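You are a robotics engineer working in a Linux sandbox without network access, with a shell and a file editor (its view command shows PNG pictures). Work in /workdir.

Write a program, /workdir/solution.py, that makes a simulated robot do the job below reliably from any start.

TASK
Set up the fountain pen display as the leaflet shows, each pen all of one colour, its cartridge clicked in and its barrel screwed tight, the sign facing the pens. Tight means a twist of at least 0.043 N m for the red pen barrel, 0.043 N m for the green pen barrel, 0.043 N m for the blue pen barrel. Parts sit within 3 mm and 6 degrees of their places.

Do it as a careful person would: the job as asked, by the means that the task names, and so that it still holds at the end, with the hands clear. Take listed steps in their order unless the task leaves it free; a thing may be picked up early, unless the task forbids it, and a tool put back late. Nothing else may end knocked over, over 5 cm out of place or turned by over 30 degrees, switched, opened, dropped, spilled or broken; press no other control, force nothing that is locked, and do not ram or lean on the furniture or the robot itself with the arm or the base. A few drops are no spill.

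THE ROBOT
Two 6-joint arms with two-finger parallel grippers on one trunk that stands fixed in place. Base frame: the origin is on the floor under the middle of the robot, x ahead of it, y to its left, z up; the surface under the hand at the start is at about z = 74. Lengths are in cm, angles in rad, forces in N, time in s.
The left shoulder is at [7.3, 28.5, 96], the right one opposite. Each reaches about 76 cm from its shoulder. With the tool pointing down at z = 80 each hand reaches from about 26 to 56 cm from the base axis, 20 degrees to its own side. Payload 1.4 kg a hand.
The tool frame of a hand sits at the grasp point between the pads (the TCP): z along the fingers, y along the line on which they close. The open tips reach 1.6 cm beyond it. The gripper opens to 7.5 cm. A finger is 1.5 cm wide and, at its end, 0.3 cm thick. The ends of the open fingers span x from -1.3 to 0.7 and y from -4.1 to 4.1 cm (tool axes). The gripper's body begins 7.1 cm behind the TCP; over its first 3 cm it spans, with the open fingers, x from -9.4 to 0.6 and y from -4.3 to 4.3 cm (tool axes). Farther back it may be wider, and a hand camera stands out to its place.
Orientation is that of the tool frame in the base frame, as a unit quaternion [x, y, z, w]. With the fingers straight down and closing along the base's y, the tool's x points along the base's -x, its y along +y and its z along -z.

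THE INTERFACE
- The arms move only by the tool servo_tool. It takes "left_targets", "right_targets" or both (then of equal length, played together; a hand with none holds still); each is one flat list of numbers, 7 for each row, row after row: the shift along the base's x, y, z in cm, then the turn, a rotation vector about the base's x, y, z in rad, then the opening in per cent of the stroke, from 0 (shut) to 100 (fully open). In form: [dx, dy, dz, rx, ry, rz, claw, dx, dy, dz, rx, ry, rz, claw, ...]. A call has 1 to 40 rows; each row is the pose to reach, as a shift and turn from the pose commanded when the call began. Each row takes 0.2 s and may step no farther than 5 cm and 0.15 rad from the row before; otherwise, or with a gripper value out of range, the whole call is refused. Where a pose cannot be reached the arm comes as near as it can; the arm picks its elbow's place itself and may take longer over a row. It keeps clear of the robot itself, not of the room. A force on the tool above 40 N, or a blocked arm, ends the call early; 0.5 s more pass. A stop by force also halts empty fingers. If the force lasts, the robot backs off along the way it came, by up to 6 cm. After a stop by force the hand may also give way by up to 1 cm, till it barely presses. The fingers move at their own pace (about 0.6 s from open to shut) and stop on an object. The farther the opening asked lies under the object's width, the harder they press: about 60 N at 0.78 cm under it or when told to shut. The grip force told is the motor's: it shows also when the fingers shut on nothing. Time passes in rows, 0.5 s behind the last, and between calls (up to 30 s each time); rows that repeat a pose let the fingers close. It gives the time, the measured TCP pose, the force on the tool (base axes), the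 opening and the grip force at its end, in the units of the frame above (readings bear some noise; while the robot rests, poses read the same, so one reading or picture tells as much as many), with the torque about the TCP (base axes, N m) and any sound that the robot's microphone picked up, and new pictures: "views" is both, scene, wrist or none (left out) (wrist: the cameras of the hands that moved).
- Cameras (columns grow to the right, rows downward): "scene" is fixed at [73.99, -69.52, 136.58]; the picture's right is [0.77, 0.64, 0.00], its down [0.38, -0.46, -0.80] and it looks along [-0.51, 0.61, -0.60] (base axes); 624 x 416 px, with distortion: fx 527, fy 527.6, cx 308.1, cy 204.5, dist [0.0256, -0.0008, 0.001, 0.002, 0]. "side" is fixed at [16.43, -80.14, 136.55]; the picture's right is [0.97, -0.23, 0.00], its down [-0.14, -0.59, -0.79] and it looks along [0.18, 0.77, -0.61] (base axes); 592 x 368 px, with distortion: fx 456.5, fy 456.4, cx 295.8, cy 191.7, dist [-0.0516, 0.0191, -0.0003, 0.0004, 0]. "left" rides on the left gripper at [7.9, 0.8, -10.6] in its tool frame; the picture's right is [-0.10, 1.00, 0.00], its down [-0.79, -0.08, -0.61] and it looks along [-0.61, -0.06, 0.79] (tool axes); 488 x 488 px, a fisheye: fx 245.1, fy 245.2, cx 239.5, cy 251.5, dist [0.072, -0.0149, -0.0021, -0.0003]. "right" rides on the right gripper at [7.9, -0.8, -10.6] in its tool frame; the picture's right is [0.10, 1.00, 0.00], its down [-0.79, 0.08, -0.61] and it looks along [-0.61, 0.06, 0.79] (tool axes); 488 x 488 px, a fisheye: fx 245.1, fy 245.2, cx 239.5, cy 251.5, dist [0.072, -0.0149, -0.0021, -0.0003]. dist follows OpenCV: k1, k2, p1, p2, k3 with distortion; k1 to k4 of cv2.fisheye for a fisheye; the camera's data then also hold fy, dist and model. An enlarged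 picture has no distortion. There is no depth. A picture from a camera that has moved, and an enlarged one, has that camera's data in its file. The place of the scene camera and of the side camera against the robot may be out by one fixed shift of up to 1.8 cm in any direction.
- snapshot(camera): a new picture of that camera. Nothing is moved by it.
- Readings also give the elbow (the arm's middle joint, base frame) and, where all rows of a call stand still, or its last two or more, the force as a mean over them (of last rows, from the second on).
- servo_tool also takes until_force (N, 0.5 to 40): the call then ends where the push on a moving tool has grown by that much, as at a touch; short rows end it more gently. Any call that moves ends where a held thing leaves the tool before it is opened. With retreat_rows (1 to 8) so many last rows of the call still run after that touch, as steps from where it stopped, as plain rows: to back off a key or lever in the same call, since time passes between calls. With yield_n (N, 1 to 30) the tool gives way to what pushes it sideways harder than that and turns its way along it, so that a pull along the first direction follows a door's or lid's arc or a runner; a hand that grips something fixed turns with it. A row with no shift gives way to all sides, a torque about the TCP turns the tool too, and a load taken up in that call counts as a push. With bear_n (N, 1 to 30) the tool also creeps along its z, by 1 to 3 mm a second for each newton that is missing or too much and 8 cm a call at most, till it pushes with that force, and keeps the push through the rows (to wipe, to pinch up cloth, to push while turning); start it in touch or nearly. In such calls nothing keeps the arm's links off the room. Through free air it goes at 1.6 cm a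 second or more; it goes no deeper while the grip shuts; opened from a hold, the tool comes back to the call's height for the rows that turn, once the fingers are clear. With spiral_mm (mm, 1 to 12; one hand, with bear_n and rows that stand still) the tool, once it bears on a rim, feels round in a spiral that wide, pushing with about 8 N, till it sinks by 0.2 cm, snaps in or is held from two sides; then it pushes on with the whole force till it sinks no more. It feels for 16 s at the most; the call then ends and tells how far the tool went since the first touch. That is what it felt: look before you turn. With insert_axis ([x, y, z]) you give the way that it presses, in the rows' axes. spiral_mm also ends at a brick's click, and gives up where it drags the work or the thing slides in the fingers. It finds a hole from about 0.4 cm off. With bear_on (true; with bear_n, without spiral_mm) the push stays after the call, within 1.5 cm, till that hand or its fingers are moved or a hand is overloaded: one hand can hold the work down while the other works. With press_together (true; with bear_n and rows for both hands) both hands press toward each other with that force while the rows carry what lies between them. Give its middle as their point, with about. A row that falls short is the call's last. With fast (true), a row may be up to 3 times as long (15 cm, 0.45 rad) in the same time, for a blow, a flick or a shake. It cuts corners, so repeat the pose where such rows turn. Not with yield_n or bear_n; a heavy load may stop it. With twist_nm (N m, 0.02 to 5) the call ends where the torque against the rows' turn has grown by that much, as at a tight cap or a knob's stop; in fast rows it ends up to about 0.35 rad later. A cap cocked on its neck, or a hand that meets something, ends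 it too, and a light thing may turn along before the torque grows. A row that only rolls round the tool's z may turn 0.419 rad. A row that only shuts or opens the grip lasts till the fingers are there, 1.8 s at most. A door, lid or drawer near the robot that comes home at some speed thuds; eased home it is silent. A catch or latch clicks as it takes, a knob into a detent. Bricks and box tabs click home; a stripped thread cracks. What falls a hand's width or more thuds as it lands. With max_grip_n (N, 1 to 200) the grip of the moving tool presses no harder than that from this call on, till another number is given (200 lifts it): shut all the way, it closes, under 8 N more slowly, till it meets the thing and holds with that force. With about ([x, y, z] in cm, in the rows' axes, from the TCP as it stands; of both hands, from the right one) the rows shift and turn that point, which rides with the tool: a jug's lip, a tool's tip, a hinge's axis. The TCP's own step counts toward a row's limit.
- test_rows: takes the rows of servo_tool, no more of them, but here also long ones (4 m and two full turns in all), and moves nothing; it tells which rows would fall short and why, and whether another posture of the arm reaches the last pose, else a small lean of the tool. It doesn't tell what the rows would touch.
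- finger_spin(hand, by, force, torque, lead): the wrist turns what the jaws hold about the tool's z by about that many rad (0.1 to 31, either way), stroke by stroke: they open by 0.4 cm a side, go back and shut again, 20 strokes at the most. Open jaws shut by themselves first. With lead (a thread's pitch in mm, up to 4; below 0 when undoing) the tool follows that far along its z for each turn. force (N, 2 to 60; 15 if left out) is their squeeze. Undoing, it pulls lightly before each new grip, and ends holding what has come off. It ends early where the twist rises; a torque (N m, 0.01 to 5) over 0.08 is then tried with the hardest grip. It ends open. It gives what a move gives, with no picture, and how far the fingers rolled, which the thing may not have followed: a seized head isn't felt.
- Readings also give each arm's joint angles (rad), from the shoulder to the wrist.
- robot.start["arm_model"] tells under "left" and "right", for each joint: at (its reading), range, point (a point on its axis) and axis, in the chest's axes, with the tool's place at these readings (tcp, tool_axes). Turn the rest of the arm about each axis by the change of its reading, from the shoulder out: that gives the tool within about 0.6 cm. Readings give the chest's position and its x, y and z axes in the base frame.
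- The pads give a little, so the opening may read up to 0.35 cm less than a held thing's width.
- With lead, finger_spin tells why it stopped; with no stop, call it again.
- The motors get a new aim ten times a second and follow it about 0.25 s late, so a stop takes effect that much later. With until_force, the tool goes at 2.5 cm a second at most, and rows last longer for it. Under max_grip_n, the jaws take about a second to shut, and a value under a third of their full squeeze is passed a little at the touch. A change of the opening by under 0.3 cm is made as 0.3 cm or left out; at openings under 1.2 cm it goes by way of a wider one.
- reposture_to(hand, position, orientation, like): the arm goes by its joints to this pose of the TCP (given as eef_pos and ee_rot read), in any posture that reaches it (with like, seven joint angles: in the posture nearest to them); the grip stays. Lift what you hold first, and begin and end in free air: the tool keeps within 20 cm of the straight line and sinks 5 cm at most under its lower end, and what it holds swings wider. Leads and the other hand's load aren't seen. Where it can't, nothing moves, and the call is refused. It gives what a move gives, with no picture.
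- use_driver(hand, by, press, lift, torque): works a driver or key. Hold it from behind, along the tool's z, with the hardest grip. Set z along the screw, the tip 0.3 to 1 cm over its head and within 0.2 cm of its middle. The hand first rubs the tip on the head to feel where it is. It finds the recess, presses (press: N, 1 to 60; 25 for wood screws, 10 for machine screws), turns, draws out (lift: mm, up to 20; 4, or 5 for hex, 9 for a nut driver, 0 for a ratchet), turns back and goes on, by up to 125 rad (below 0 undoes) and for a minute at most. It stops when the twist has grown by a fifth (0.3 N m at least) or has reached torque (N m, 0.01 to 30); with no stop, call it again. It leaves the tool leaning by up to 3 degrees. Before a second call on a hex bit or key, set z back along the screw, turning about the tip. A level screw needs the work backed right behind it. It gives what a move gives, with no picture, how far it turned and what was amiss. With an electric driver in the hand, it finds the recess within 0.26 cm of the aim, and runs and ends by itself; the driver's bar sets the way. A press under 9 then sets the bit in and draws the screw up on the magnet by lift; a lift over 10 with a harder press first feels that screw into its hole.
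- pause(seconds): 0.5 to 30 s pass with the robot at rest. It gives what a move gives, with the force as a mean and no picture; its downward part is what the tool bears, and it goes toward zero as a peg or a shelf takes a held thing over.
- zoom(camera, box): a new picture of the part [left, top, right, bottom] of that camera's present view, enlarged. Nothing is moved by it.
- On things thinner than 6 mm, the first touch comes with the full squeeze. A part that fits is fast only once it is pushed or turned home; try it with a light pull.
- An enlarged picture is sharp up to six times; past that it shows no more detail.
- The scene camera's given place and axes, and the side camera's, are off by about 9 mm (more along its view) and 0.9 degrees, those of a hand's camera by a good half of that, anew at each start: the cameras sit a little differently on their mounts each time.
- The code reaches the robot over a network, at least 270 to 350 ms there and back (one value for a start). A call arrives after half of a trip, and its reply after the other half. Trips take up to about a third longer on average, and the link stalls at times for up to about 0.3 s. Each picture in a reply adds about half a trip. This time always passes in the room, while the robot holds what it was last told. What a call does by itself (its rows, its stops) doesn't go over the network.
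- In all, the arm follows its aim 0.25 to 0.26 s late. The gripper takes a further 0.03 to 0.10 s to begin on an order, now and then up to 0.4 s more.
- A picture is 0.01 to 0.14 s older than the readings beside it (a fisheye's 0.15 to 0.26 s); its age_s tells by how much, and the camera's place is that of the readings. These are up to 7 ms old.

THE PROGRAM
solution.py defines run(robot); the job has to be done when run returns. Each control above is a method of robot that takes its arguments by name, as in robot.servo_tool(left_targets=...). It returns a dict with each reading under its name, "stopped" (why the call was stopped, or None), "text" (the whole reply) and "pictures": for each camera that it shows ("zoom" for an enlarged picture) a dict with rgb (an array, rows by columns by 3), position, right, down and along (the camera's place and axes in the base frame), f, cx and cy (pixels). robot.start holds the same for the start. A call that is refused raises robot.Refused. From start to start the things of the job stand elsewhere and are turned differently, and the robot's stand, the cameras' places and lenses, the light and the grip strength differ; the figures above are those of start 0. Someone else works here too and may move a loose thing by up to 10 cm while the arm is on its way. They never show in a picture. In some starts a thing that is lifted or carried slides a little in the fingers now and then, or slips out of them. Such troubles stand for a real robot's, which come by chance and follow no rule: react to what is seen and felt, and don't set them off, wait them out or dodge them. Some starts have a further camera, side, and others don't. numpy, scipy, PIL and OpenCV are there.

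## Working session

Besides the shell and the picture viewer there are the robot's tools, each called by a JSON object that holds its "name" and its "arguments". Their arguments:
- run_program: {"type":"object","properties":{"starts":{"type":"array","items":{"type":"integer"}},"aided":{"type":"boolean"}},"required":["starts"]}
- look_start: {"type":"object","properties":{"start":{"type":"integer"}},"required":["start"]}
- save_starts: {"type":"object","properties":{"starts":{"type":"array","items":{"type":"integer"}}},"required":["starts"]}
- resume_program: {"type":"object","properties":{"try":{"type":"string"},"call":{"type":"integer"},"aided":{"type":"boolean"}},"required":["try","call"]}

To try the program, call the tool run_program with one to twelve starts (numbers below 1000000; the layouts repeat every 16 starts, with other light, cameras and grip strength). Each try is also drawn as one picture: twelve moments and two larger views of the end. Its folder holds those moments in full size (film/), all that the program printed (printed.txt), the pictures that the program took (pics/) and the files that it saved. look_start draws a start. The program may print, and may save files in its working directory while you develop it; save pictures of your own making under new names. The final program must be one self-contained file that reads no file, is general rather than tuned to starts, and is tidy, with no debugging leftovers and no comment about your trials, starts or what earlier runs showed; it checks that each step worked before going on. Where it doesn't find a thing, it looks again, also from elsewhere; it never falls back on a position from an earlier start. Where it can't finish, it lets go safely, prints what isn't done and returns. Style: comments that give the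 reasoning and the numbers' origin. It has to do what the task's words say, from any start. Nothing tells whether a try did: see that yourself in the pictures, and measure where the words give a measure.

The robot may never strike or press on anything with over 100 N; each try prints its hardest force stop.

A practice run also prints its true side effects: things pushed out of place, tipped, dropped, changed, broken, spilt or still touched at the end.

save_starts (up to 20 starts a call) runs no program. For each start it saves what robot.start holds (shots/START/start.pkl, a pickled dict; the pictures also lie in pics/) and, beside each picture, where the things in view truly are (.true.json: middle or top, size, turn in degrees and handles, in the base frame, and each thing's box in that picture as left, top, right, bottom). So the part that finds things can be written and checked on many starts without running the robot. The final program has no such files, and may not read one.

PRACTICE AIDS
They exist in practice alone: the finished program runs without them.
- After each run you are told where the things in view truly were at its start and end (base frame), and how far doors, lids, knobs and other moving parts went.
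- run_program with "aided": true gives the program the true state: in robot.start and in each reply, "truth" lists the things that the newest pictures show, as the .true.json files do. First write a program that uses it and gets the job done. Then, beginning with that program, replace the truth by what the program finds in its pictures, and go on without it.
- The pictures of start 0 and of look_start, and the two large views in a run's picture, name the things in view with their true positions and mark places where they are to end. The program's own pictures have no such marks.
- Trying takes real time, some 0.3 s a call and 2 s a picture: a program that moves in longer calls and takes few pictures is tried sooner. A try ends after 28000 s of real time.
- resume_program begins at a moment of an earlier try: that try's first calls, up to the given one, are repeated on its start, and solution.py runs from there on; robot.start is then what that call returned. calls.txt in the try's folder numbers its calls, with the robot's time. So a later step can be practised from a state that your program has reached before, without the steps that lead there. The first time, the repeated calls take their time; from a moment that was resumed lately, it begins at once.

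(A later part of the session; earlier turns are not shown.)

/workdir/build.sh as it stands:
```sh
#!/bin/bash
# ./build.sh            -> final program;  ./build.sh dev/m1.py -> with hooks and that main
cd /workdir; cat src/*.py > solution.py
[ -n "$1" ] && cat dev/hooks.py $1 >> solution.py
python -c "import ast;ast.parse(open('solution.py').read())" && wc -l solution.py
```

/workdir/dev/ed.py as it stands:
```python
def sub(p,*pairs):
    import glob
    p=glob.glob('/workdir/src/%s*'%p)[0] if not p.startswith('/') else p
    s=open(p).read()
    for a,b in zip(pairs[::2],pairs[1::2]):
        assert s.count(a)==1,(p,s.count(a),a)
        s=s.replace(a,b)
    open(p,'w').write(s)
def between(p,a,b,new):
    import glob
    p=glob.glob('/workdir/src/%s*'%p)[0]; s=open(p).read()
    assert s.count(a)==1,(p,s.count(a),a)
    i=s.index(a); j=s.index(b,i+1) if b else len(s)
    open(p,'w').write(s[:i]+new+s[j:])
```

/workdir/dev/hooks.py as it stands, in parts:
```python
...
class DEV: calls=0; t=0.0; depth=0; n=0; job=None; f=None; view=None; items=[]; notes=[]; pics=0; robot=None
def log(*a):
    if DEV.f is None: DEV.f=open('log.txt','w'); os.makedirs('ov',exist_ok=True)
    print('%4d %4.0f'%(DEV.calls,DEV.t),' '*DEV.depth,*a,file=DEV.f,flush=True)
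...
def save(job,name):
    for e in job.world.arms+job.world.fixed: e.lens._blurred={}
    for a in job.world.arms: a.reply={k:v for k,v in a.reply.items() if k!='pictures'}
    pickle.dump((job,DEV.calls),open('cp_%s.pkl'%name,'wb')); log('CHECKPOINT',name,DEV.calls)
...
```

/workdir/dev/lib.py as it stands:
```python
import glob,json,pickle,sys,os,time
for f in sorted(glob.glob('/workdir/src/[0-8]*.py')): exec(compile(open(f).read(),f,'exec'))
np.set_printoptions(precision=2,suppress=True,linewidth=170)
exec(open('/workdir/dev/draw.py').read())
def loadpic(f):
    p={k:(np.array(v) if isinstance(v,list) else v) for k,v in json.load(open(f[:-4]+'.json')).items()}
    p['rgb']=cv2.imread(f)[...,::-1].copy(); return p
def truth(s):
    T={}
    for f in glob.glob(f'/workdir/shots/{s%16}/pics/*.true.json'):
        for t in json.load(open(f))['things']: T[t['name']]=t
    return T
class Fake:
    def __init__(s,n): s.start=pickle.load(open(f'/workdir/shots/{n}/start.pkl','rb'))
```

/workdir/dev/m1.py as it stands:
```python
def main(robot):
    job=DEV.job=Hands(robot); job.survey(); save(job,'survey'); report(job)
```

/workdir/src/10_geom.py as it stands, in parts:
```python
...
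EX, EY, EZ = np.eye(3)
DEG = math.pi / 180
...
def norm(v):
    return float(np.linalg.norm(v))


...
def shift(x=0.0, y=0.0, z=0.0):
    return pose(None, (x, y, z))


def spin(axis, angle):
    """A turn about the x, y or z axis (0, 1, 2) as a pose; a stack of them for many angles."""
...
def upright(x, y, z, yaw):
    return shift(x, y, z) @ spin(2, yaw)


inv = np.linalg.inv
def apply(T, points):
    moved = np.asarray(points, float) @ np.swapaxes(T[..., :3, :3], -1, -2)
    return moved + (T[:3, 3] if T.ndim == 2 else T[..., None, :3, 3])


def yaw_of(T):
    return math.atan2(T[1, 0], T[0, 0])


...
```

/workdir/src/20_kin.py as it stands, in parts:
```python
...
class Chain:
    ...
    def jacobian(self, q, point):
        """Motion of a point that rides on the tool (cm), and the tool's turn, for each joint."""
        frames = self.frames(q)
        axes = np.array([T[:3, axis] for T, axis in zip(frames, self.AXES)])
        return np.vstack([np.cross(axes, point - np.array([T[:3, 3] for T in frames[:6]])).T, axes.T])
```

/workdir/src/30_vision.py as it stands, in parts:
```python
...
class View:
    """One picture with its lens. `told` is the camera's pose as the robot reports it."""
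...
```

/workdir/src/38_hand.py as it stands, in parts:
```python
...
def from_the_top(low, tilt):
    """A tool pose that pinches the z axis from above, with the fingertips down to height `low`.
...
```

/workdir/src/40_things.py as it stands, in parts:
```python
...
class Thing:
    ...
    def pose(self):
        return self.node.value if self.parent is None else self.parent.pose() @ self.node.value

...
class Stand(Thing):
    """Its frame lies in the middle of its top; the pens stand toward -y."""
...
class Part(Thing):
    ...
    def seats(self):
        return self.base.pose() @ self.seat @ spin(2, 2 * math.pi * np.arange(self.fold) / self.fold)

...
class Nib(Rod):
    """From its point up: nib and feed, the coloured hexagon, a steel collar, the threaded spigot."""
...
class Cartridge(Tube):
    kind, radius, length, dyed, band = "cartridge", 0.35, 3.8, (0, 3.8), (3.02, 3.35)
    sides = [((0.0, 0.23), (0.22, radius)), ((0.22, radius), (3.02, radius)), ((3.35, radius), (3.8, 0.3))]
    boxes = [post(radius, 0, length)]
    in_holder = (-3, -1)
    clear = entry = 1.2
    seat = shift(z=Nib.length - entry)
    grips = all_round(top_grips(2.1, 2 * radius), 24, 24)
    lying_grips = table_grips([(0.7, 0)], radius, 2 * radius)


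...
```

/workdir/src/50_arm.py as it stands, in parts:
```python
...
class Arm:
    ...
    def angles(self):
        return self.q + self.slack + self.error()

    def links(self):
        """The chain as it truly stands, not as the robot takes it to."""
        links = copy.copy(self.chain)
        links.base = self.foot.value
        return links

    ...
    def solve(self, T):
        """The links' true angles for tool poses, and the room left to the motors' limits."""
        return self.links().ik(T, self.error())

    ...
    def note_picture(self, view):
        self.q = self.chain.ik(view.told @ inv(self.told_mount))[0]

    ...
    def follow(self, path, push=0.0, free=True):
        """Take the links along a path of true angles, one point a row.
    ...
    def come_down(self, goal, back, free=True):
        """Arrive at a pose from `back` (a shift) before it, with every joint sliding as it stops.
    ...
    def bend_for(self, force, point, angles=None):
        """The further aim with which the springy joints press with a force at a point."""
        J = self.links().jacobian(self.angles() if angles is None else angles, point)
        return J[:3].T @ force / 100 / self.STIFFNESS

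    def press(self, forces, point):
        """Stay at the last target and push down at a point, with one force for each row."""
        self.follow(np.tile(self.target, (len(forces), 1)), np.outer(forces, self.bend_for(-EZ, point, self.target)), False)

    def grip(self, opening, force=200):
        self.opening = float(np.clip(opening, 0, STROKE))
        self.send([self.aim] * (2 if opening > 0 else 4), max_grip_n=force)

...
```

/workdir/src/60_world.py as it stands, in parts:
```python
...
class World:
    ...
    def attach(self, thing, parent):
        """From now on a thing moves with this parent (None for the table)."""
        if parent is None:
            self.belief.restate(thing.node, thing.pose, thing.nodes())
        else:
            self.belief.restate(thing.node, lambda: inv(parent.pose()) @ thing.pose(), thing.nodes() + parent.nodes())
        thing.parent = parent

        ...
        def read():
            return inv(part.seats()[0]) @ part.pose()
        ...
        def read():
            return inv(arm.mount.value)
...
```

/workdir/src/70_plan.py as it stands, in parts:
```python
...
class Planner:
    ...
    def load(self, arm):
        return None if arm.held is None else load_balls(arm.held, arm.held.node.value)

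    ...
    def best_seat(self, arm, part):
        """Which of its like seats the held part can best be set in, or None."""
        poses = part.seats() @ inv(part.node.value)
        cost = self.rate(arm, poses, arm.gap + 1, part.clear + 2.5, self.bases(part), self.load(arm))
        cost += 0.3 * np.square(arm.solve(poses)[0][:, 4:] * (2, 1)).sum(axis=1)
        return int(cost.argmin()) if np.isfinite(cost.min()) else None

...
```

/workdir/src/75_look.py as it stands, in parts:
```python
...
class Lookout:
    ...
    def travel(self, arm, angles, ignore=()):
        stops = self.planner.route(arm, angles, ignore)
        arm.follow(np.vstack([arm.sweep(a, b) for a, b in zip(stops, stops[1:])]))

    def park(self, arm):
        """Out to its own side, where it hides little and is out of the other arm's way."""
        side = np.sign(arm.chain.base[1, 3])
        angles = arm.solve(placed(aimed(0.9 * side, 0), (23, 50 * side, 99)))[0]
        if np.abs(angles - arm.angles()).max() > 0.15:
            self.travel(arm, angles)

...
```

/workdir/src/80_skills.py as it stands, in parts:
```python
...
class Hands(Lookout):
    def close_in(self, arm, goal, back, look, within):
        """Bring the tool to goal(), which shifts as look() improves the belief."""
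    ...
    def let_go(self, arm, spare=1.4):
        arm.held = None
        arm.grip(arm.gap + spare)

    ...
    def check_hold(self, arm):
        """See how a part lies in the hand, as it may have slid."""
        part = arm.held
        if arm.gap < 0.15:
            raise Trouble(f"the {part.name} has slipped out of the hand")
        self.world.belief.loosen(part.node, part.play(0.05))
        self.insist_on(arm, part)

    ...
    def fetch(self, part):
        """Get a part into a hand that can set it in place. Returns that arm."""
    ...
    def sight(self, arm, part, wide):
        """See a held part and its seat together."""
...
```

```bash
cd /workdir && dev/L 019
```

```text
/workdir/runs/019_start0
 101 0 > set_in right red cartridge
 102 216 right 25 rows at [42.1 -15.8 86.9] miss mm [-1.3 -1.6 1] q [-2 -5 4 4 1 -1]
 102 216 > check_hold right
 103 216 right sees stand 1.00/79 su 0.7 d [0.2 -1 0.2] r [0.1 0.1 0]
 103 216 right sees red cartridge 1.00/48 su 0.9 d [0.1 -1.4 0.7] r [-0.2 -0.8 0]
 103 216 > sight right red cartridge True
 104 216 right sees stand 1.00/275 su 1.1 d [-0.1 0 -0.3] r [0 0 -0]
 104 216 right roll 1.7
 104 216 right sees red nib unit 0.84/105 su 0.5 d [-0.1 0 -0] r [0 -0 0]
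 104 216 right sees red cartridge 0.98/46 su 0.4 d [-0 -0 0.2] r [0.1 0 0]
 105 216 scene sees stand 1.00/187 su 0.9 d [0 0 -0] r [-0 -0 -0]
 105 216 scene roll -0.9
 105 216 scene sees red nib unit 0.97/105 su 0.6 d [-0 -0 -0] r [-0 -0 -0]
 105 216 scene sees red cartridge 0.93/32 su 1.1 d [-0.6 -0.7 -0.4] r [-0.2 -0.2 -0]
 106 216 side sees stand 1.00/177 su 0.4 d [-0 0 -0.1] r [-0 0 -0]
 106 216 side roll -0.9
 106 216 side sees red nib unit 0.97/105 su 0.6 d [-0 -0 -0] r [-0 -0 -0]
 106 216 side sees red cartridge 1.00/52 su 1.0 d [-0 -0.1 -0] r [-0.1 0 -0]
 106 216 > close_in right [0 0 1.5] 0.12
 107 220 right 6 rows at [42.6 -15.4 85.1] miss mm [2.2 1.3 1.7] q [2 -2 -5 -3 4 2]
 107 220 > sight right red cartridge True
 108 220 right sees stand 0.99/262 su 2.8 d [-0.3 2.3 0.3] r [-0.2 -0.2 -0]
 108 220 right roll 1.8
 108 220 right sees red nib unit 0.84/94 su 0.9 d [-0 0.1 -0] r [0 -0 0]
 108 220 right sees red cartridge 1.00/47 su 0.4 d [-0 0 0] r [0 -0 0]
 109 220 scene sees stand 1.00/134 su 0.9 d [0 0 0] r [-0 -0 0]
 109 220 scene roll -1.0
 109 220 scene sees red nib unit 0.99/97 su 0.6 d [-0 0 -0] r [0 -0 -0.1]
 109 220 scene sees red cartridge 0.87/34 su 0.6 d [0.1 0.1 0] r [0 0 0]
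 110 220 side sees stand 1.00/148 su 0.7 d [0 0 -0.1] r [-0 0 -0]
 110 220 side roll -0.9
 110 220 side sees red nib unit 0.97/99 su 0.8 d [-0 -0 -0] r [-0 -0 -0]
 110 220 side sees red cartridge 0.80/47 su 1.4 d [-0 0.1 0.1] r [-0 -0 -0]
 111 224 right 6 rows at [42.5 -15.5 84.1] miss mm [0.8 0.3 0] q [-1 2 -4 0 -4 -4]
 112 226 right 4 rows at [42.3 -15.6 83.8] miss mm [-1.3 -0.2 -3] q [1 2 9 -9 0 3]
 112 226 CHECKPOINT in 112
 112 226 in [0.07 -0.13 5.2]
 113 227 right 1 rows at [42.3 -15.5 83.8] miss mm [0.6 0.5 -0.1] q [1 -1 2 -5 1 0]
 113 227 in [-0.01 -0.07 5.2]
 114 228 right 2 rows at [42.3 -15.5 83.8] miss mm [-0.4 0.3 -0.5] q [1 0 1 -1 0 0]
 114 228 F 2 [-0.02 -0.12 5.15] [0.7, -0.3, 0.5] 0.59
 115 229 right 2 rows at [42.3 -15.5 83.6] miss mm [-0.3 0.3 -2] q [2 2 6 -9 2 0]
 115 229 F 4 [-0.03 -0.14 4.95] [0.7, 0.2, 1.2] 0.59
 116 231 right 2 rows at [42.4 -15.5 83.5] miss mm [0.7 0 -0.5] q [0 1 0 -4 1 0]
 116 231 F 6 [-0.06 -0.07 4.9] [0.6, 0.4, 4.2] 0.59
 117 232 right 2 rows at [42.4 -15.5 83.5] miss mm [0.3 -0.5 -0.4] q [-2 0 2 -4 -1 0]
 117 232 F 8 [-0.04 -0.02 4.85] [1.3, 1.1, 8.0] 0.59
 118 233 right 2 rows at [42.4 -15.5 83.4] miss mm [-0.2 0.5 -0.4] q [2 0 2 -2 1 0]
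 118 233 F 10 [-0.07 -0.05 4.81] [1.3, 1.1, 9.6] 0.59
 119 234 right 2 rows at [42.4 -15.5 83.4] miss mm [-0 -0 -0.5] q [0 1 1 -2 -1 0]
 119 234 F 12 [-0.08 -0.05 4.76] [0.5, 0.4, 11.5] 0.59
 120 236 right 2 rows at [42.3 -15.4 83.3] miss mm [-0.3 0.1 -0.4] q [1 -1 4 -4 2 0]
 120 236 F 14 [-0.07 -0.07 4.72] [0.0, 0.1, 13.4] 0.59
 121 237 right 2 rows at [42.3 -15.4 83.3] miss mm [-0.2 0.1 -0.5] q [0 -1 4 -5 -2 0]
 121 237 F 16 [-0.08 -0.09 4.67] [0.2, -0.2, 16.1] 0.59
 122 238 right 2 rows at [42.3 -15.4 83.3] miss mm [0 -0.1 -0.3] q [1 -1 3 -4 2 0]
 122 238 F 18 [-0.07 -0.07 4.64] [1.4, 0.8, 17.9] 0.59
 123 239 !! servo_tool None heard: snap
 123 239 right 2 rows at [42.3 -15.4 83.1] miss mm [-0.6 -0 -1.6] q [0 2 4 -4 0 0]
 123 239 F 20 [-0.05 -0.13 4.48] [-0.8, -0.3, 17.2] 0.59
 124 241 right 2 rows at [42.2 -15.4 83.1] miss mm [-0.2 0.1 -0.4] q [0 -1 3 -4 0 0]
 124 241 F 22 [-0.06 -0.15 4.44] [2.7, -0.6, 21.0] 0.59
 125 242 right 2 rows at [42.2 -15.5 83] miss mm [-0.3 -0.3 -0.2] q [0 -1 3 -2 2 1]
 125 242 F 24 [-0.02 -0.16 4.42] [0.3, -0.4, 21.7] 0.59
 126 243 right 2 rows at [42 -15.5 82.9] miss mm [-1.9 -0.8 -1.9] q [-1 -1 10 -5 -2 -1]
 126 243 F 26 [0.13 -0.32 4.23] [0.3, 0.1, 24.5] 0.59
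 127 246 right 8 rows at [42.3 -15.5 83.5] miss mm [2.9 0.8 6.5] q [2 -16 -4 1 7 0]
 127 246 F0 [-0.07 -0.01 4.88]
 127 246 > sight right red cartridge True
 128 246 right sees stand 0.99/255 su 1.1 d [0.1 0 0.5] r [0 -0 -0]
 128 246 right roll 0.8
 128 246 right sees red nib unit 0.76/73 su 1.7 d [0.2 -0 0.1] r [0 -0 -0]
 128 246 right sees red cartridge 1.00/23 su 0.6 d [-0.1 0.1 0.1] r [-0.2 -0.1 -0]
 129 246 scene sees stand 1.00/128 su 0.6 d [0 0 0] r [-0 -0 0]
 129 246 scene roll 0.0
 129 246 scene sees red nib unit 0.85/77 su 2.0 d [0 -0 -0] r [0 0 -0]
 130 246 side sees stand 1.00/137 su 0.6 d [0 0 -0] r [-0 0 -0]
 130 246 side roll -0.2
 130 246 side sees red nib unit 0.94/84 su 1.9 d [0 -0 0] r [0 -0 -0]
 130 246 side sees red cartridge 0.97/29 su 0.6 d [-0.1 -0.2 -0.3] r [-0.4 -0.2 -0]
 130 246 rel [-0.01 -0.02 4.94]
 130 246 > let_go right
 131 249 right grip (1.9899999999999998,) -> gap 2.01 force 0.0
 132 251 right 7 rows at [42.1 -15.5 86.1] miss mm [-1.7 -0.4 -4.4] q [1 10 4 -2 2 0]
 132 251 > sight right red cartridge True
 133 251 right sees stand 0.99/232 su 0.3 d [-0 -0.1 0] r [0 0 -0]
 133 251 right roll 0.6
 133 251 right sees red nib unit 0.85/73 su 1.2 d [-0 0.1 0] r [0 -0 0]
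 133 251 right sees red cartridge 0.95/65 su 0.8 d [-0.4 1.6 0.5] r [-0.2 -2 -0]
 134 251 scene sees stand 1.00/147 su 0.6 d [0 0 0] r [-0 -0 -0]
 134 251 scene roll 0.3
 134 251 scene sees red nib unit 0.98/73 su 2.2 d [0 0 0] r [-0 -0 -0]
 134 251 scene sees red cartridge 0.80/54 su 1.1 d [-0.6 1.1 1] r [2.1 2.1 -0]
 135 251 side sees stand 1.00/161 su 0.4 d [0 0 0] r [-0 0 0]
 135 251 side roll -0.5
 135 251 side sees red nib unit 0.99/85 su 2.0 d [0 -0 -0] r [-0 -0 0]
 135 251 side sees red cartridge 0.88/65 su 1.1 d [-0.1 -0 0] r [0.2 0 -0]
 135 251 rel [-0.05 0.05 4.89]
 135 251 CHECKPOINT c1 135
```

```bash
cd /workdir && sed -i 's/    clear = entry = 1.2\n    seat = shift(z=Nib.length/X/' src/40_things.py && python - <<'E'
exec(open('/workdir/dev/ed.py').read())
sub('40','''    clear = entry = 1.2
    seat = shift(z=Nib.length - entry)''','''    clear = entry = 0.9
    seat = shift(z=Nib.length - entry)''')
E
cat > /tmp/b.py <<'E'
exec(open('/workdir/dev/lib.py').read())
for s in range(16):
    w=World(Fake(s)); tr=truth(s); t=tr['wooden pen stand']; S=upright(*t['centre'][:2],78,t['yaw']*DEG); out=[]
    for c,(x,y) in Stand.SOCKETS.items():
        p=apply(S,(x,y,1.8)); row=[]
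        for a in w.arms:
            d=norm((p-a.chain.base[:3,3])[:2]); b=math.atan2(*(p-a.chain.base[:3,3])[1::-1]); res='--'
            for tilt in (0,5,10,15,20,25,30,38,45,52):
                h=b+np.arange(-120,121,5)*DEG
                T=shift(*p)@spin(2,h)@from_the_top(4.4,tilt)
                ok=(a.solve(T)[1]>0.04)&(a.solve(shift(z=1)@T)[1]>0.03)
                if ok.sum()>=10: res='%d/%d'%(tilt,5*ok.sum()); break
            row.append('%.0f:%s'%(d,res))
        out.append(' '.join(row).ljust(22))
    print(s,t['centre'][:2],t['yaw'],'|'.join(out))
E
python /tmp/b.py
```

```text
0 [44.3, -6.9] 69.0 59:38/95 39:0/245     |56:25/65 43:0/245     |54:20/75 48:0/140     
1 [48.4, -2.3] -171.0 59:30/55 60:38/85     |54:20/65 55:20/55     |50:0/80 49:0/100      
2 [58.4, 11.3] 96.0 62:38/55 64:45/65     |59:38/95 67:52/65     |56:25/55 70:--        
3 [46.5, -5.0] -90.0 46:0/245 51:15/135    |50:0/90 48:0/150      |54:20/95 45:0/245     
4 [53.5, -2.1] 103.0 66:52/75 55:25/95     |61:38/65 56:25/75     |57:30/85 58:30/75     
5 [50.9, -1.2] -99.0 49:0/100 59:30/55     |51:15/135 54:20/75    |54:20/85 50:0/80      
6 [54.3, -4.4] 101.0 68:52/55 55:25/105    |63:45/75 56:25/85     |59:38/95 57:30/85     
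7 [56.1, 2.4] -171.0 64:45/75 69:--        |59:30/55 64:45/75     |54:20/75 58:30/65     
8 [55.7, -0.2] -96.0 53:20/115 62:45/85    |55:25/95 59:30/55     |57:30/85 55:25/95     
9 [45.4, -8.0] -27.0 47:0/200 39:0/245     |52:15/95 42:0/245     |58:30/75 45:0/245     
10 [50.2, 14.0] 92.0 53:20/115 58:30/65    |50:0/80 62:38/65      |48:0/140 65:52/75     
11 [42.3, -8.8] -105.0 47:0/180 48:0/150     |50:0/90 43:0/245      |53:20/120 39:0/245    
12 [47.3, -7.5] -83.0 48:0/150 49:0/100     |52:15/105 47:0/210    |56:25/65 44:0/245     
13 [57.6, -3.5] 93.0 69:-- 57:30/95        |65:52/80 59:30/55     |62:38/55 61:38/75     
14 [38.3, -12.2] 78.0 61:38/75 33:0/245     |57:30/95 36:0/245     |53:20/105 40:0/245    
15 [42.6, -8.6] 173.0 59:38/95 51:0/50      |55:20/50 46:0/245     |50:0/80 42:0/245      
```

```bash
cd /workdir && cat > dev/m2.py <<'E'
def tr(robot,*names):
    r=robot.snapshot(camera='side'); t=r['truth']; t=t['things'] if isinstance(t,dict) else t
    return [{k:v for k,v in x.items() if k not in('box','size','name','foot_top_z')} for x in t if x['name'] in names]
def main(robot):
    job=DEV.job=load('/workdir/runs/019_start0/cp_c1.pkl',robot); w=job.world; L,arm=w.arms
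    nib=w.nibs['red']; c=w.barrels['red']
    T=lambda:tr(robot,'red pen barrel','red nib unit')
    arm=job.fetch(c); save(job,'fetched')
    rel=lambda:(inv(nib.pose())@c.pose())[:3,3]
    job.park(L); turned=job.planner.best_seat(arm,c); part=c
    def goal(height, aside=(0, 0)):
        return shift(*aside, height) @ part.seats()[turned] @ inv(part.node.value)
    job.travel(arm, arm.solve(goal(part.clear + 2.5))[0]); job.check_hold(arm); job.sight(arm, part, True)
    job.close_in(arm, lambda: goal(part.clear + 0.5), 1.5 * EZ, lambda: job.sight(arm, part, True), 0.12)
    job.close_in(arm, lambda: goal(part.entry + 0.4), 1.3 * EZ, lambda: job.sight(arm, part, False), 0.08)
    log(rel(),T()); save(job,'over')
    arm.come_down(goal(0.6),1.4*EZ,free=False); log(rel(),T())
    for f in (1,2,3,4,6):
        arm.target=arm.angles(); arm.press([f,f],c.pose()[:3,3]); log('F',f,rel(),T())
    arm.press([3,1,0,0],c.pose()[:3,3]); log('F0',rel(),T()); job.sight(arm,c,True); log(rel())
    save(job,'on')
    log(arm.reply['text'])
E
./build.sh dev/m2.py
```

```text
2250 solution.py
```

{"name": "resume_program", "arguments": {"try": "019_start0", "call": 135, "aided": true}}

```text
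start 0: the program ran to its end; ended at 304 s after 37 calls; force stops 0; side effects: wj barrel red is still touched; picture: runs/020_start0/film.png
truly, at the start (base frame, cm): wooden pen stand middle [44.3, -6.9, 76.0], turned 69.0 degrees; red nib unit middle [27.9, 26.2, 74.7], turned 131.0 degrees; green nib unit middle [21.9, -2.6, 74.7], turned -111.0 degrees; blue nib unit middle [50.8, 26.6, 74.7], turned -18.0 degrees; header sign middle [43.5, 25.0, 80.6], turned -101.0 degrees; square ink bottle middle [30.3, -7.1, 76.8], turned -156.0 degrees; red ink cartridge middle [29.9, -40.4, 76.9], turned -88.0 degrees; red pen barrel middle [35.7, -35.0, 80.2], turned -88.0 degrees; green ink cartridge middle [29.6, -30.0, 76.9], turned -88.0 degrees; green pen barrel middle [35.6, -29.8, 80.2], turned -88.0 degrees; blue ink cartridge middle [29.7, -35.2, 76.9], turned -88.0 degrees; blue pen barrel middle [35.9, -40.2, 80.2], turned -88.0 degrees; barrel holder middle [32.7, -35.1, 75.8], turned -88.0 degrees; nib holder middle [39.9, 25.7, 75.9], turned -101.0 degrees; fountain pen leaflet middle [68.9, -10.6, 87.3], turned -87.0 degrees
truly, at the end (base frame, cm): wooden pen stand middle [44.3, -6.9, 76.0], turned 69.0 degrees; red nib unit middle [42.8, -16.2, 77.8], turned -51.0 degrees; green nib unit middle [21.9, -2.6, 74.7], turned -111.0 degrees; blue nib unit middle [50.8, 26.6, 74.7], turned -18.0 degrees; header sign middle [43.5, 25.0, 80.6], turned -101.0 degrees; square ink bottle middle [30.3, -7.1, 76.8], turned -156.0 degrees; red pen barrel middle [42.7, -16.1, 84.3], turned 24.0 degrees; green ink cartridge middle [29.6, -30.0, 76.9], turned -88.0 degrees; green pen barrel middle [35.6, -29.8, 80.2], turned -88.0 degrees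; blue ink cartridge middle [29.7, -35.2, 76.9], turned -88.0 degrees; blue pen barrel middle [35.9, -40.2, 80.2], turned -88.0 degrees; barrel holder middle [32.7, -35.1, 75.8], turned -88.0 degrees; fountain pen leaflet middle [68.9, -10.6, 87.3], turned -87.0 degrees; nib holder middle [39.9, 25.7, 75.9], turned -101.0 degrees
calls 172 pics 22 t 302 cpu 3
```

```bash
cd /workdir && dev/L 020 | grep -v 'roll\|sees stand'
```

```text
/workdir/runs/020_start0
 135 0 > fetch red barrel
 135 0 > pick right red barrel grip(tilt 10 w 1.55 span 1.55 c 0.0) 3.05
 136 259 right 18 rows at [35.8 -34.5 90.2] miss mm [2.6 -0.4 1.8] q [-2 0 -8 -2 -5 -7]
 137 259 right sees barrel holder 0.91/178 su 1.6 d [2.1 0.8 0.4] r [0.3 0 0]
 137 259 right sees red barrel 0.97/81 su 1.0 d [-0.2 -0 0.1] r [-0.1 -0 -0]
 137 259 > close_in right [0 0 1.6] 0.25
 138 262 right 8 rows at [35.6 -34.5 86.6] miss mm [1.3 0.3 1.7] q [1 -2 -5 4 -1 9]
 139 262 right sees barrel holder 1.00/47 su 0.8 d [-0.9 -0.3 0] r [-0.1 0 0]
 139 262 right sees red barrel 0.82/81 su 1.0 d [-0.1 0 -0] r [-0 0.1 -0]
 140 266 right 10 rows at [35.4 -34.5 82.2] miss mm [-0.7 -0 1.1] q [3 -7 3 1 5 -2]
 140 266 > shut_on right red barrel 1.55 25
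 141 268 right grip (0, 25) -> gap 1.52 force 21.6
 142 272 right 14 rows at [35.1 -34.4 88.6] miss mm [-2.1 1 -3.8] q [4 8 7 -3 4 -1]
 142 272 > check_hold right
 143 272 right sees barrel holder 1.00/66 su 0.7 d [-0.7 -0.6 -0.1] r [-0.1 0.1 -0]
 143 272 right sees red barrel 0.83/61 su 1.3 d [1.1 0.2 0.2] r [1.1 -0.1 -0]
 143 272 CHECKPOINT fetched 143
 144 279 right 18 rows at [42.1 -15.6 92.2] miss mm [-0.8 -0.2 0.4] q [2 0 -2 5 6 4]
 144 279 > check_hold right
 145 279 right sees red barrel 0.88/62 su 0.3 d [-0 -0.1 0.1] r [0 0.1 0]
 145 279 > sight right red barrel True
 146 279 right sees nib holder 1.00/29 su 0.9 d [0 -0.1 0] r [0 -0 0]
 146 279 right sees barrel holder 0.93/17 su 1.0 d [-0.2 0.1 -0.1] r [0 -0 0]
 146 279 right MISSES red nib unit 0.54/81
 146 279 right sees red cartridge 0.94/65 su 0.5 d [-0 0 -0] r [0 0 0]
 146 279 right sees red barrel 0.92/61 su 0.8 d [-0.1 -0 0.1] r [-0 0 0]
 147 279 scene sees nib holder 1.00/64 su 0.7 d [-0 -0 -0] r [-0 0 -0]
 147 279 scene sees red nib unit 0.98/72 su 1.2 d [0 0 0] r [-0 -0 -0]
 147 279 scene sees red cartridge 0.96/65 su 1.2 d [-0.1 -0 -0] r [0 0.1 -0]
 147 279 scene sees red barrel 1.00/36 su 1.1 d [-0.4 -0.5 -0.2] r [0 -0.1 -0]
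 148 279 side sees nib holder 1.00/82 su 1.1 d [-0.2 0 -0] r [-0 0 0]
 148 279 side sees red nib unit 0.90/86 su 1.2 d [0 -0 -0] r [-0 0 0]
 148 279 side sees red cartridge 0.92/65 su 1.2 d [-0.1 -0 -0] r [0.1 0 0]
 148 279 side sees red barrel 0.89/57 su 0.9 d [-0 -0.1 -0.1] r [-0 -0 -0]
 148 279 > close_in right [0 0 1.5] 0.12
 149 283 right 6 rows at [42.4 -15.6 90.5] miss mm [2.1 0.2 3.1] q [-1 -4 -6 0 0 -3]
 149 283 > sight right red barrel True
 150 283 right sees red nib unit 0.60/81 su 0.7 d [0 0 0] r [0 0 -0]
 150 283 right sees red cartridge 0.92/50 su 1.2 d [0 0.1 0] r [0 0 0]
 150 283 right sees red barrel 0.86/61 su 0.8 d [-0 -0 0] r [-0 0 -0]
 151 283 scene sees nib holder 1.00/27 su 0.3 d [-0 -0 0] r [0 -0 -0]
 151 283 scene sees red nib unit 0.97/72 su 1.3 d [0 0 0] r [0 -0 -0]
 151 283 scene sees red cartridge 0.95/55 su 1.0 d [-0 0 0] r [0 0 -0]
 151 283 scene sees red barrel 0.96/36 su 1.1 d [-0.2 -0.1 -0] r [0 0 -0]
 152 283 side sees nib holder 1.00/39 su 0.6 d [-0 -0 -0] r [-0 0 -0]
 152 283 side sees red nib unit 0.92/86 su 1.4 d [0 -0 -0] r [-0 -0 0]
 152 283 side sees red cartridge 0.91/56 su 0.8 d [-0 -0 -0] r [0 -0 0]
 152 283 side sees red barrel 0.98/57 su 1.2 d [-0.1 0.1 0.1] r [-0 -0 -0]
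 152 283 > close_in right [0 0 1.3] 0.08
 153 288 right 8 rows at [42.3 -15.6 87.3] miss mm [0.6 0.3 1.9] q [1 -2 -5 4 0 -4]
 153 288 > sight right red barrel False
 154 288 right sees red nib unit 0.83/56 su 1.0 d [-0 0.1 0.1] r [0 0 0]
 154 288 right sees red barrel 0.83/61 su 0.5 d [0 0 0] r [-0 0 0]
 155 288 [0.01 0.02 6.4] [{'centre': [42.8, -16.2, 77.8], 'yaw': -51.0, 'tilt': 0}, {'centre': [42.8, -16.2, 85.5], 'yaw': 24.0, 'tilt': 0}]
 155 288 CHECKPOINT over 155
 156 291 right 6 rows at [42.2 -15.5 86.4] miss mm [-0.5 0.4 -0.5] q [2 -1 4 -4 1 2]
 157 291 [-0.03 -0.05 5.45] [{'centre': [42.8, -16.2, 77.8], 'yaw': -51.0, 'tilt': 0}, {'centre': [42.7, -16.1, 84.5], 'yaw': 24.0, 'tilt': 0}]
 158 293 right 2 rows at [42.2 -15.5 86.2] miss mm [-0.2 0 -2.1] q [1 0 8 -11 1 0]
 159 293 F 1 [-0.02 -0.05 5.23] [{'centre': [42.8, -16.2, 77.8], 'yaw': -51.0, 'tilt': 1}, {'centre': [42.7, -16.1, 84.3], 'yaw': 24.0, 'tilt': 1}]
 160 295 right 2 rows at [42.2 -15.5 86.1] miss mm [-0.2 0.1 -0.5] q [2 0 2 -2 4 2]
 161 295 F 2 [-0.01 -0.06 5.19] [{'centre': [42.8, -16.2, 77.8], 'yaw': -51.0, 'tilt': 1}, {'centre': [42.7, -16.1, 84.3], 'yaw': 24.0, 'tilt': 1}]
 162 296 right 2 rows at [42.2 -15.5 86.1] miss mm [0.3 0.2 -0.1] q [0 0 0 -2 0 0]
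 163 296 F 3 [-0.04 -0.03 5.17] [{'centre': [42.8, -16.2, 77.8], 'yaw': -51.0, 'tilt': 1}, {'centre': [42.7, -16.1, 84.3], 'yaw': 24.0, 'tilt': 1}]
 164 298 right 2 rows at [42.2 -15.5 86.1] miss mm [-0.2 0.2 -0.2] q [1 0 1 -1 0 0]
 165 298 F 4 [-0.05 -0.05 5.15] [{'centre': [42.8, -16.2, 77.8], 'yaw': -51.0, 'tilt': 1}, {'centre': [42.7, -16.1, 84.3], 'yaw': 24.0, 'tilt': 1}]
 166 300 right 2 rows at [42.1 -15.5 86.1] miss mm [-0.4 -0 -0.5] q [0 0 2 -1 0 0]
 167 300 F 6 [-0.04 -0.1 5.11] [{'centre': [42.8, -16.2, 77.8], 'yaw': -51.0, 'tilt': 1}, {'centre': [42.7, -16.1, 84.3], 'yaw': 24.0, 'tilt': 1}]
 168 302 right 4 rows at [42.1 -15.5 86.1] miss mm [-0.5 0 -0.4] q [2 -1 4 -3 3 2]
 169 302 F0 [-0.03 -0.09 5.12] [{'centre': [42.8, -16.2, 77.8], 'yaw': -51.0, 'tilt': 1}, {'centre': [42.7, -16.1, 84.3], 'yaw': 24.0, 'tilt': 1}]
 169 302 > sight right red barrel True
 170 302 right sees red nib unit 0.95/24 su 1.1 d [0.1 -0 0] r [-0 0 -0]
 170 302 right sees red barrel 0.85/58 su 0.6 d [-0 0 0] r [-0 0 -0]
 171 302 scene sees red nib unit 1.00/35 su 1.4 d [-0 -0 -0] r [-0 -0 0]
 171 302 scene sees red barrel 0.96/30 su 1.0 d [-0.1 -0.1 -0] r [0 0 -0]
 172 302 side sees red nib unit 0.96/46 su 1.5 d [-0 -0 0] r [-0 0 0]
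 172 302 side sees red barrel 0.98/54 su 1.2 d [0 -0.1 -0.1] r [-0 0 0]
 172 302 [-0.03 -0.04 5.22]
 172 302 CHECKPOINT on 172
 172 302 time_s: 301.9
left_eef_pos: [24.91, 50.33, 99.04]
left_ee_rot: [-0.486, 0.874, 0.003, 0.006]
left_wrist_force: [0.3, 0.7, 0.6]
left_torque: [0.04, -0.02, -0.01]
left_finger_gap: 2.34
left_grasp_force: 0.1
left_joint angles: [-0.848, 0.173, 0.0, 1.593, 1.361, 1.573, 0.169]
left_elbow: [10.31, 34.92, 122.02]
right_eef_pos: [42.53, -15.29, 86.34]
right_ee_rot: [-0.205, 0.971, 0.014, 0.126]
right_wrist_force: [-0.8, -0.1, 2.0]
right_torque: [0.01, 0.04, 0.03]
right_finger_gap: 1.52
right_grasp_force: 20.9
right_joint angles: [0.393, 0.471, 0.0, 1.696, 0.721, 1.588, -0.024]
right_elbow: [18.9, -24.59, 119.49]
right joints allow a turn about the tool's z of: [2.094, -2.094]
chest position: [-0.01, 0.0, 96.0]
chest axes: [[1.0, 0.0, 0.0], [0.0, 1.0, 0.0], [0.0, 0.0, 1.0]]
```

```bash
cd /workdir && cat > dev/m2.py <<'E'
def tr(robot,*names):
    r=robot.snapshot(camera='side'); t=r['truth']; t=t['things'] if isinstance(t,dict) else t
    return ' '.join('%s %d/%d %s'%(x['centre'],x['yaw'],x['tilt'],{k:v for k,v in x.items() if k not in('box','size','name','foot_top_z','centre','yaw','tilt')} or '') for x in t if x['name'] in names)
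def main(robot):
    job=DEV.job=load('/workdir/runs/020_start0/cp_on.pkl',robot); w=job.world; L,arm=w.arms
    nib=w.nibs['red']; c=w.barrels['red']; Arm.follow=_follow
    T=lambda:tr(robot,'red pen barrel','red nib unit')
    G=inv(c.node.value); p=c.pose()[:3,3].copy(); y0=yaw_of(c.pose()); w.attach(c,nib); job.let_go(arm,1.2)
    def at(a): return upright(*p,y0+a*DEG)@G
    def arc(a,b,step): return arm.solve(np.array([at(x) for x in np.linspace(a,b,2+int(abs(a-b)/step))[1:]]))[0]
    log([ (a,round(float(arm.solve(at(a))[1]),2)) for a in range(-120,121,30)])
    now=0
    for k in range(7):
        arm.follow(arc(now,70,5)); now=70
        arm.grip(0,6)
        for nxt in (60,40,20,0,-20,-40,-60):
            path=arc(now,nxt,3); now=nxt
            arm.follow(path,np.array([arm.bend_for(-2*EZ,p,q) for q in path]),False)
            J=arm.links().jacobian(arm.angles(),p); J[:3]/=100
            lag=(arm.aim-arm.q-arm.sag-arm.heading*arm.FRICTION)*arm.STIFFNESS
            W=np.linalg.solve(J.T,lag)
            log(k,now,T(),'W',W[:3].round(1),W[3:].round(3),'told',arm.reply['right_torque'][2],'dz %.2f'%(arm.pose()[2,3]-at(now)[2,3]))
        arm.follow(path[-1:],0,False)
        arm.grip(2.7); save(job,'s%d'%k)
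E
./build.sh dev/m2.py
```

```text
2252 solution.py
```

{"name": "resume_program", "arguments": {"try": "020_start0", "call": 172, "aided": true}}

```text
start 0: the program ran to its end; ended at 512 s after 127 calls; force stops 0; side effects: none; picture: runs/021_start0/film.png
truly, at the start (base frame, cm): wooden pen stand middle [44.3, -6.9, 76.0], turned 69.0 degrees; red nib unit middle [27.9, 26.2, 74.7], turned 131.0 degrees; green nib unit middle [21.9, -2.6, 74.7], turned -111.0 degrees; blue nib unit middle [50.8, 26.6, 74.7], turned -18.0 degrees; header sign middle [43.5, 25.0, 80.6], turned -101.0 degrees; square ink bottle middle [30.3, -7.1, 76.8], turned -156.0 degrees; red ink cartridge middle [29.9, -40.4, 76.9], turned -88.0 degrees; red pen barrel middle [35.7, -35.0, 80.2], turned -88.0 degrees; green ink cartridge middle [29.6, -30.0, 76.9], turned -88.0 degrees; green pen barrel middle [35.6, -29.8, 80.2], turned -88.0 degrees; blue ink cartridge middle [29.7, -35.2, 76.9], turned -88.0 degrees; blue pen barrel middle [35.9, -40.2, 80.2], turned -88.0 degrees; barrel holder middle [32.7, -35.1, 75.8], turned -88.0 degrees; nib holder middle [39.9, 25.7, 75.9], turned -101.0 degrees; fountain pen leaflet middle [68.9, -10.6, 87.3], turned -87.0 degrees
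truly, at the end (base frame, cm): wooden pen stand middle [44.3, -6.9, 76.0], turned 69.0 degrees; red nib unit middle [42.8, -16.2, 77.8], turned -54.0 degrees; green nib unit middle [21.9, -2.6, 74.7], turned -111.0 degrees; blue nib unit middle [50.8, 26.6, 74.7], turned -18.0 degrees; header sign middle [43.5, 25.0, 80.6], turned -101.0 degrees; square ink bottle middle [30.3, -7.1, 76.8], turned -156.0 degrees; red pen barrel middle [42.8, -16.2, 84.1], turned -137.0 degrees; green ink cartridge middle [29.6, -30.0, 76.9], turned -88.0 degrees; green pen barrel middle [35.6, -29.8, 80.2], turned -88.0 degrees; blue ink cartridge middle [29.7, -35.2, 76.9], turned -88.0 degrees; blue pen barrel middle [35.9, -40.2, 80.2], turned -88.0 degrees; barrel holder middle [32.7, -35.1, 75.8], turned -88.0 degrees; fountain pen leaflet middle [68.9, -10.6, 87.3], turned -87.0 degrees; nib holder middle [39.9, 25.7, 75.9], turned -101.0 degrees
calls 299 pics 49 t 511 cpu 1
```

```bash
cd /workdir && dev/L 021 | sed 's/\[42.[0-9], -16.[0-9], /[/g'
```

```text
/workdir/runs/021_start0
 172 0 > let_go right 1.20
 173 306 right grip (2.7199999999999998,) -> gap 2.71 force 0.1
 173 306 [(-120, 0.04), (-90, 0.56), (-60, 0.59), (-30, 0.6), (0, 0.6), (30, 0.61), (60, 0.61), (90, 0.49), (120, -0.06)]
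 175 312 right grip (0, 6) -> gap 1.58 force 3.6
 177 313 0 60 [77.9] -56/1 [84.4] 13/1 W [2.5 1.8 0.2] [-0.56 0.81 -0.06] told 0.02 dz -0.37
 179 316 0 40 [77.9] -56/1 [84.4] -7/1 W [2.4 0.9 0.1] [-0.32 0.77 -0.05] told 0.03 dz -0.34
 181 319 0 20 [77.9] -56/1 [84.4] -28/2 W [3.1 1.3 0.3] [-0.45 0.99 -0.08] told 0.06 dz -0.34
 183 322 0 0 [77.9] -56/1 [84.4] -48/2 W [2.3 1.2 0.2] [-0.42 0.76 -0.06] told 0.05 dz -0.33
 185 324 0 -20 [77.9] -56/2 [84.4] -68/2 W [6.5 2.7 1.4] [-0.89 2.12 -0.11] told 0.03 dz -0.36
 187 327 0 -40 [77.9] -56/2 [84.4] -88/2 W [4.3 1.8 0.9] [-0.63 1.43 -0.06] told 0.04 dz -0.37
 189 330 0 -60 [77.9] -56/1 [84.4] -108/2 W [2.3 0.6 0.5] [-0.26 0.81 -0.03] told 0.09 dz -0.38
 191 333 right grip (2.7,) -> gap 2.74 force 0.0
 191 333 CHECKPOINT s0 191
 193 341 right grip (0, 6) -> gap 1.55 force 6.4
 195 343 1 60 [77.8] -55/2 [84.3] -114/2 W [1 0.9 -1] [-0.31 0.26 -0.07] told 0.04 dz -0.21
 197 346 1 40 [77.8] -56/1 [84.3] -133/1 W [0.3 0.3 -0.9] [-0.1 0.09 -0.07] told 0.05 dz -0.25
 199 348 1 20 [77.8] -56/1 [84.3] -153/2 W [0 -0.1 -0.8] [0.01 0.02 -0.05] told 0.04 dz -0.27
 201 351 1 0 [77.8] -56/1 [84.3] -173/1 W [3.2 1.7 -0.1] [-0.56 1.04 -0.1] told 0.03 dz -0.22
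 203 354 1 -20 [77.8] -56/2 [84.3] 167/2 W [3.5 1.5 0] [-0.52 1.14 -0.05] told 0.02 dz -0.24
 205 357 1 -40 [77.8] -56/2 [84.3] 147/2 W [1.1 0.4 -0.5] [-0.2 0.4 -0.05] told 0.07 dz -0.23
 207 359 1 -60 [77.8] -56/2 [84.3] 128/2 W [0.9 0.3 -0.4] [-0.16 0.35 -0.06] told 0.01 dz -0.26
 209 362 right grip (2.7,) -> gap 2.74 force 0.0
 209 362 CHECKPOINT s1 209
 211 371 right grip (0, 6) -> gap 1.55 force 7.6
 213 373 2 60 [77.8] -55/2 [84.3] 122/2 W [4.4 2.2 -0.3] [-0.68 1.32 -0.07] told 0.04 dz -0.20
 215 376 2 40 [77.8] -56/2 [84.3] 103/2 W [1.7 1.5 -0.8] [-0.44 0.51 -0.09] told 0.06 dz -0.21
 217 378 2 20 [77.8] -56/2 [84.2] 83/2 W [2.8 1 -0.6] [-0.31 0.83 -0.12] told 0.06 dz -0.20
 219 381 2 0 [77.8] -56/2 [84.2] 63/2 W [1.7 0.5 -0.7] [-0.19 0.53 -0.03] told 0.03 dz -0.20
 221 384 2 -20 [77.8] -55/2 [84.2] 44/2 W [-0.5 -0.1 -1] [-0.03 -0.16 -0.05] told 0.05 dz -0.24
 223 386 2 -40 [77.8] -56/1 [84.2] 24/2 W [2.8 1.1 -0.2] [-0.39 0.91 -0.04] told 0.07 dz -0.23
 225 389 2 -60 [77.8] -56/1 [84.2] 4/1 W [-0.3 -0.5 -0.9] [0.07 -0.07 -0] told 0.06 dz -0.25
 227 392 right grip (2.7,) -> gap 2.74 force 0.0
 227 392 CHECKPOINT s2 227
 229 401 right grip (0, 6) -> gap 1.55 force 7.1
 231 403 3 60 [77.8] -55/2 [84.2] -1/2 W [2.9 1.5 -0.6] [-0.48 0.87 -0.03] told 0.01 dz -0.19
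 233 405 3 40 [77.8] -56/2 [84.2] -20/2 W [1.9 1.5 -0.8] [-0.46 0.56 -0.07] told 0.06 dz -0.19
 235 408 3 20 [77.8] -55/2 [84.2] -40/2 W [1.9 0.8 -0.9] [-0.25 0.55 -0.06] told 0.04 dz -0.19
 237 411 3 0 [77.8] -55/2 [84.2] -59/2 W [1.8 1.1 -0.7] [-0.33 0.55 -0.09] told 0.04 dz -0.20
 239 413 3 -20 [77.8] -55/2 [84.2] -80/2 W [0 0.2 -1] [-0.1 0.01 -0.03] told 0.04 dz -0.22
 241 416 3 -40 [77.8] -55/2 [84.2] -100/2 W [0.8 0.2 -0.9] [-0.13 0.25 -0.04] told 0.04 dz -0.20
 243 419 3 -60 [77.8] -55/2 [84.2] -119/2 W [-0.1 0.1 -0.8] [-0.1 0.01 -0.04] told 0.05 dz -0.22
 245 422 right grip (2.7,) -> gap 2.74 force 0.2
 245 422 CHECKPOINT s3 245
 247 431 right grip (0, 6) -> gap 1.55 force 6.7
 249 432 4 60 [77.8] -55/2 [84.2] -126/2 W [4.4 1.7 -0.9] [-0.54 1.31 -0.03] told 0.02 dz -0.08
 251 435 4 40 [77.8] -55/2 [84.2] -146/2 W [2.8 1.5 -1] [-0.46 0.83 -0.04] told 0.03 dz -0.11
 253 438 4 20 [77.8] -56/2 [84.2] -165/2 W [2.2 0.9 -1.3] [-0.27 0.63 -0.08] told 0.0 dz -0.08
 255 441 4 0 [77.8] -55/2 [84.2] 175/2 W [3.3 1.4 -0.9] [-0.46 1.05 -0.04] told 0.04 dz -0.09
 257 443 4 -20 [77.8] -55/2 [84.2] 155/2 W [2.2 0.9 -1] [-0.33 0.7 -0.06] told 0.03 dz -0.10
 259 446 4 -40 [77.8] -56/2 [84.2] 135/2 W [0 0.1 -1.4] [-0.07 0.04 -0.04] told 0.04 dz -0.10
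 261 449 4 -60 [77.8] -56/1 [84.2] 115/1 W [2.2 1 -0.7] [-0.34 0.77 -0.08] told 0.05 dz -0.14
 263 452 right grip (2.7,) -> gap 2.67 force 0.0
 263 452 CHECKPOINT s4 263
 265 460 right grip (0, 6) -> gap 1.55 force 7.1
 267 462 5 60 [77.8] -55/2 [84.2] 109/2 W [3.5 1.5 -0.7] [-0.46 1.02 -0.08] told 0.06 dz -0.18
 269 465 5 40 [77.8] -55/2 [84.1] 88/2 W [2.3 0.7 -1.1] [-0.23 0.66 -0.03] told 0.06 dz -0.13
 271 468 5 20 [77.8] -55/2 [84.1] 69/2 W [2.8 1 -0.9] [-0.33 0.81 -0.07] told 0.03 dz -0.16
 273 470 5 0 [77.8] -55/2 [84.1] 48/2 W [3.2 1.1 -0.6] [-0.38 0.99 -0.04] told 0.03 dz -0.15
 275 473 5 -20 [77.8] -55/2 [84.1] 29/2 W [1.9 0.4 -0.7] [-0.16 0.61 -0.07] told 0.07 dz -0.18
 277 476 5 -40 [77.8] -56/2 [84.1] 8/2 W [0.7 -0.8 -1] [0.18 0.22 0.01] told 0.02 dz -0.19
 279 478 5 -60 [77.8] -56/1 [84.1] -12/1 W [2.1 0.4 -0.6] [-0.17 0.69 -0.05] told 0.02 dz -0.18
 281 481 right grip (2.7,) -> gap 2.74 force 0.0
 281 481 CHECKPOINT s5 281
 283 490 right grip (0, 6) -> gap 1.55 force 4.9
 285 492 6 60 [77.8] -54/3 [84.1] -18/3 W [3.2 2 -0.8] [-0.6 0.94 -0.08] told 0.1 dz -0.18
 287 494 6 40 [77.8] -55/2 [84.1] -38/2 W [3.1 1.6 -0.8] [-0.5 0.93 -0.05] told 0.01 dz -0.15
 289 497 6 20 [77.8] -55/2 [84.1] -58/2 W [2.9 2 -0.7] [-0.6 0.87 -0.07] told 0.04 dz -0.18
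 291 500 6 0 [77.8] -55/2 [84.1] -78/2 W [0.9 0.6 -1] [-0.21 0.27 -0.07] told 0.04 dz -0.18
 293 503 6 -20 [77.8] -55/2 [84.1] -98/2 W [-0.6 -0.2 -1.4] [0.01 -0.2 -0.03] told 0.07 dz -0.16
 295 506 6 -40 [77.8] -56/1 [84.1] -118/2 W [2.9 1.3 -0.4] [-0.45 0.95 -0.06] told 0.02 dz -0.16
 297 508 6 -60 [77.8] -56/1 [84.1] -138/1 W [2.1 0.6 -0.5] [-0.23 0.69 -0.03] told 0.04 dz -0.20
 299 511 right grip (2.7,) -> gap 2.74 force 0.0
 299 511 CHECKPOINT s6 299
```

```bash
cd /workdir && cat > dev/m2.py <<'E'
def tr(robot,*names):
    r=robot.snapshot(camera='right'); V=View(r['pictures']['right']); DEV.job.world.arms[1].note_picture(V)
    t=r['truth']; t=t['things'] if isinstance(t,dict) else t
    return ' '.join('%s %d/%d'%(x['centre'][2],x['yaw'],x['tilt']) for x in t if x['name'] in names)
def main(robot):
    job=DEV.job=load('/workdir/runs/021_start0/cp_s6.pkl',robot); w=job.world; L,arm=w.arms
    j0=pickle.load(open('/workdir/runs/020_start0/cp_on.pkl','rb'))[0]; c0=j0.world.barrels['red']
    nib=w.nibs['red']; c=w.barrels['red']; Arm.follow=_follow
    T=lambda:tr(robot,'red pen barrel','red nib unit')
    G=inv(c0.node.value); p=c0.pose()[:3,3].copy(); y0=yaw_of(c0.pose())
    def at(a): return upright(*p,y0+a*DEG)@G
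    def arc(a,b,step): return arm.solve(np.array([at(x) for x in np.linspace(a,b,2+int(abs(a-b)/step))[1:]]))[0]
    now=-60
    for k,F in enumerate((6,6,6,4,9,13,18,25,35,50)):
        arm.follow(arc(now,70,7)); now=70
        arm.grip(0,F)
        for nxt in ((55,25,-5,-35,-65) if k<3 else (60,50,40)):
            path=arc(now,nxt,3); now=nxt
            arm.follow(path,np.array([arm.bend_for(-2*EZ,p,q) for q in path]),False)
            t=T()
            J=arm.links().jacobian(arm.angles(),p); J[:3]/=100
            lag=(arm.aim-arm.q-arm.sag-arm.heading*arm.FRICTION)*arm.STIFFNESS
            W=np.linalg.solve(J.T,lag)
            log(k,now,t,'lag',(100*lag).round().astype(int),'Mz %.3f'%W[5],'told',arm.reply['right_torque'][2],arm.reply['right_grasp_force'])
        arm.grip(2.7); log('open',T()); save(job,'t%d'%k)
E
./build.sh dev/m2.py
```

```text
2253 solution.py
```

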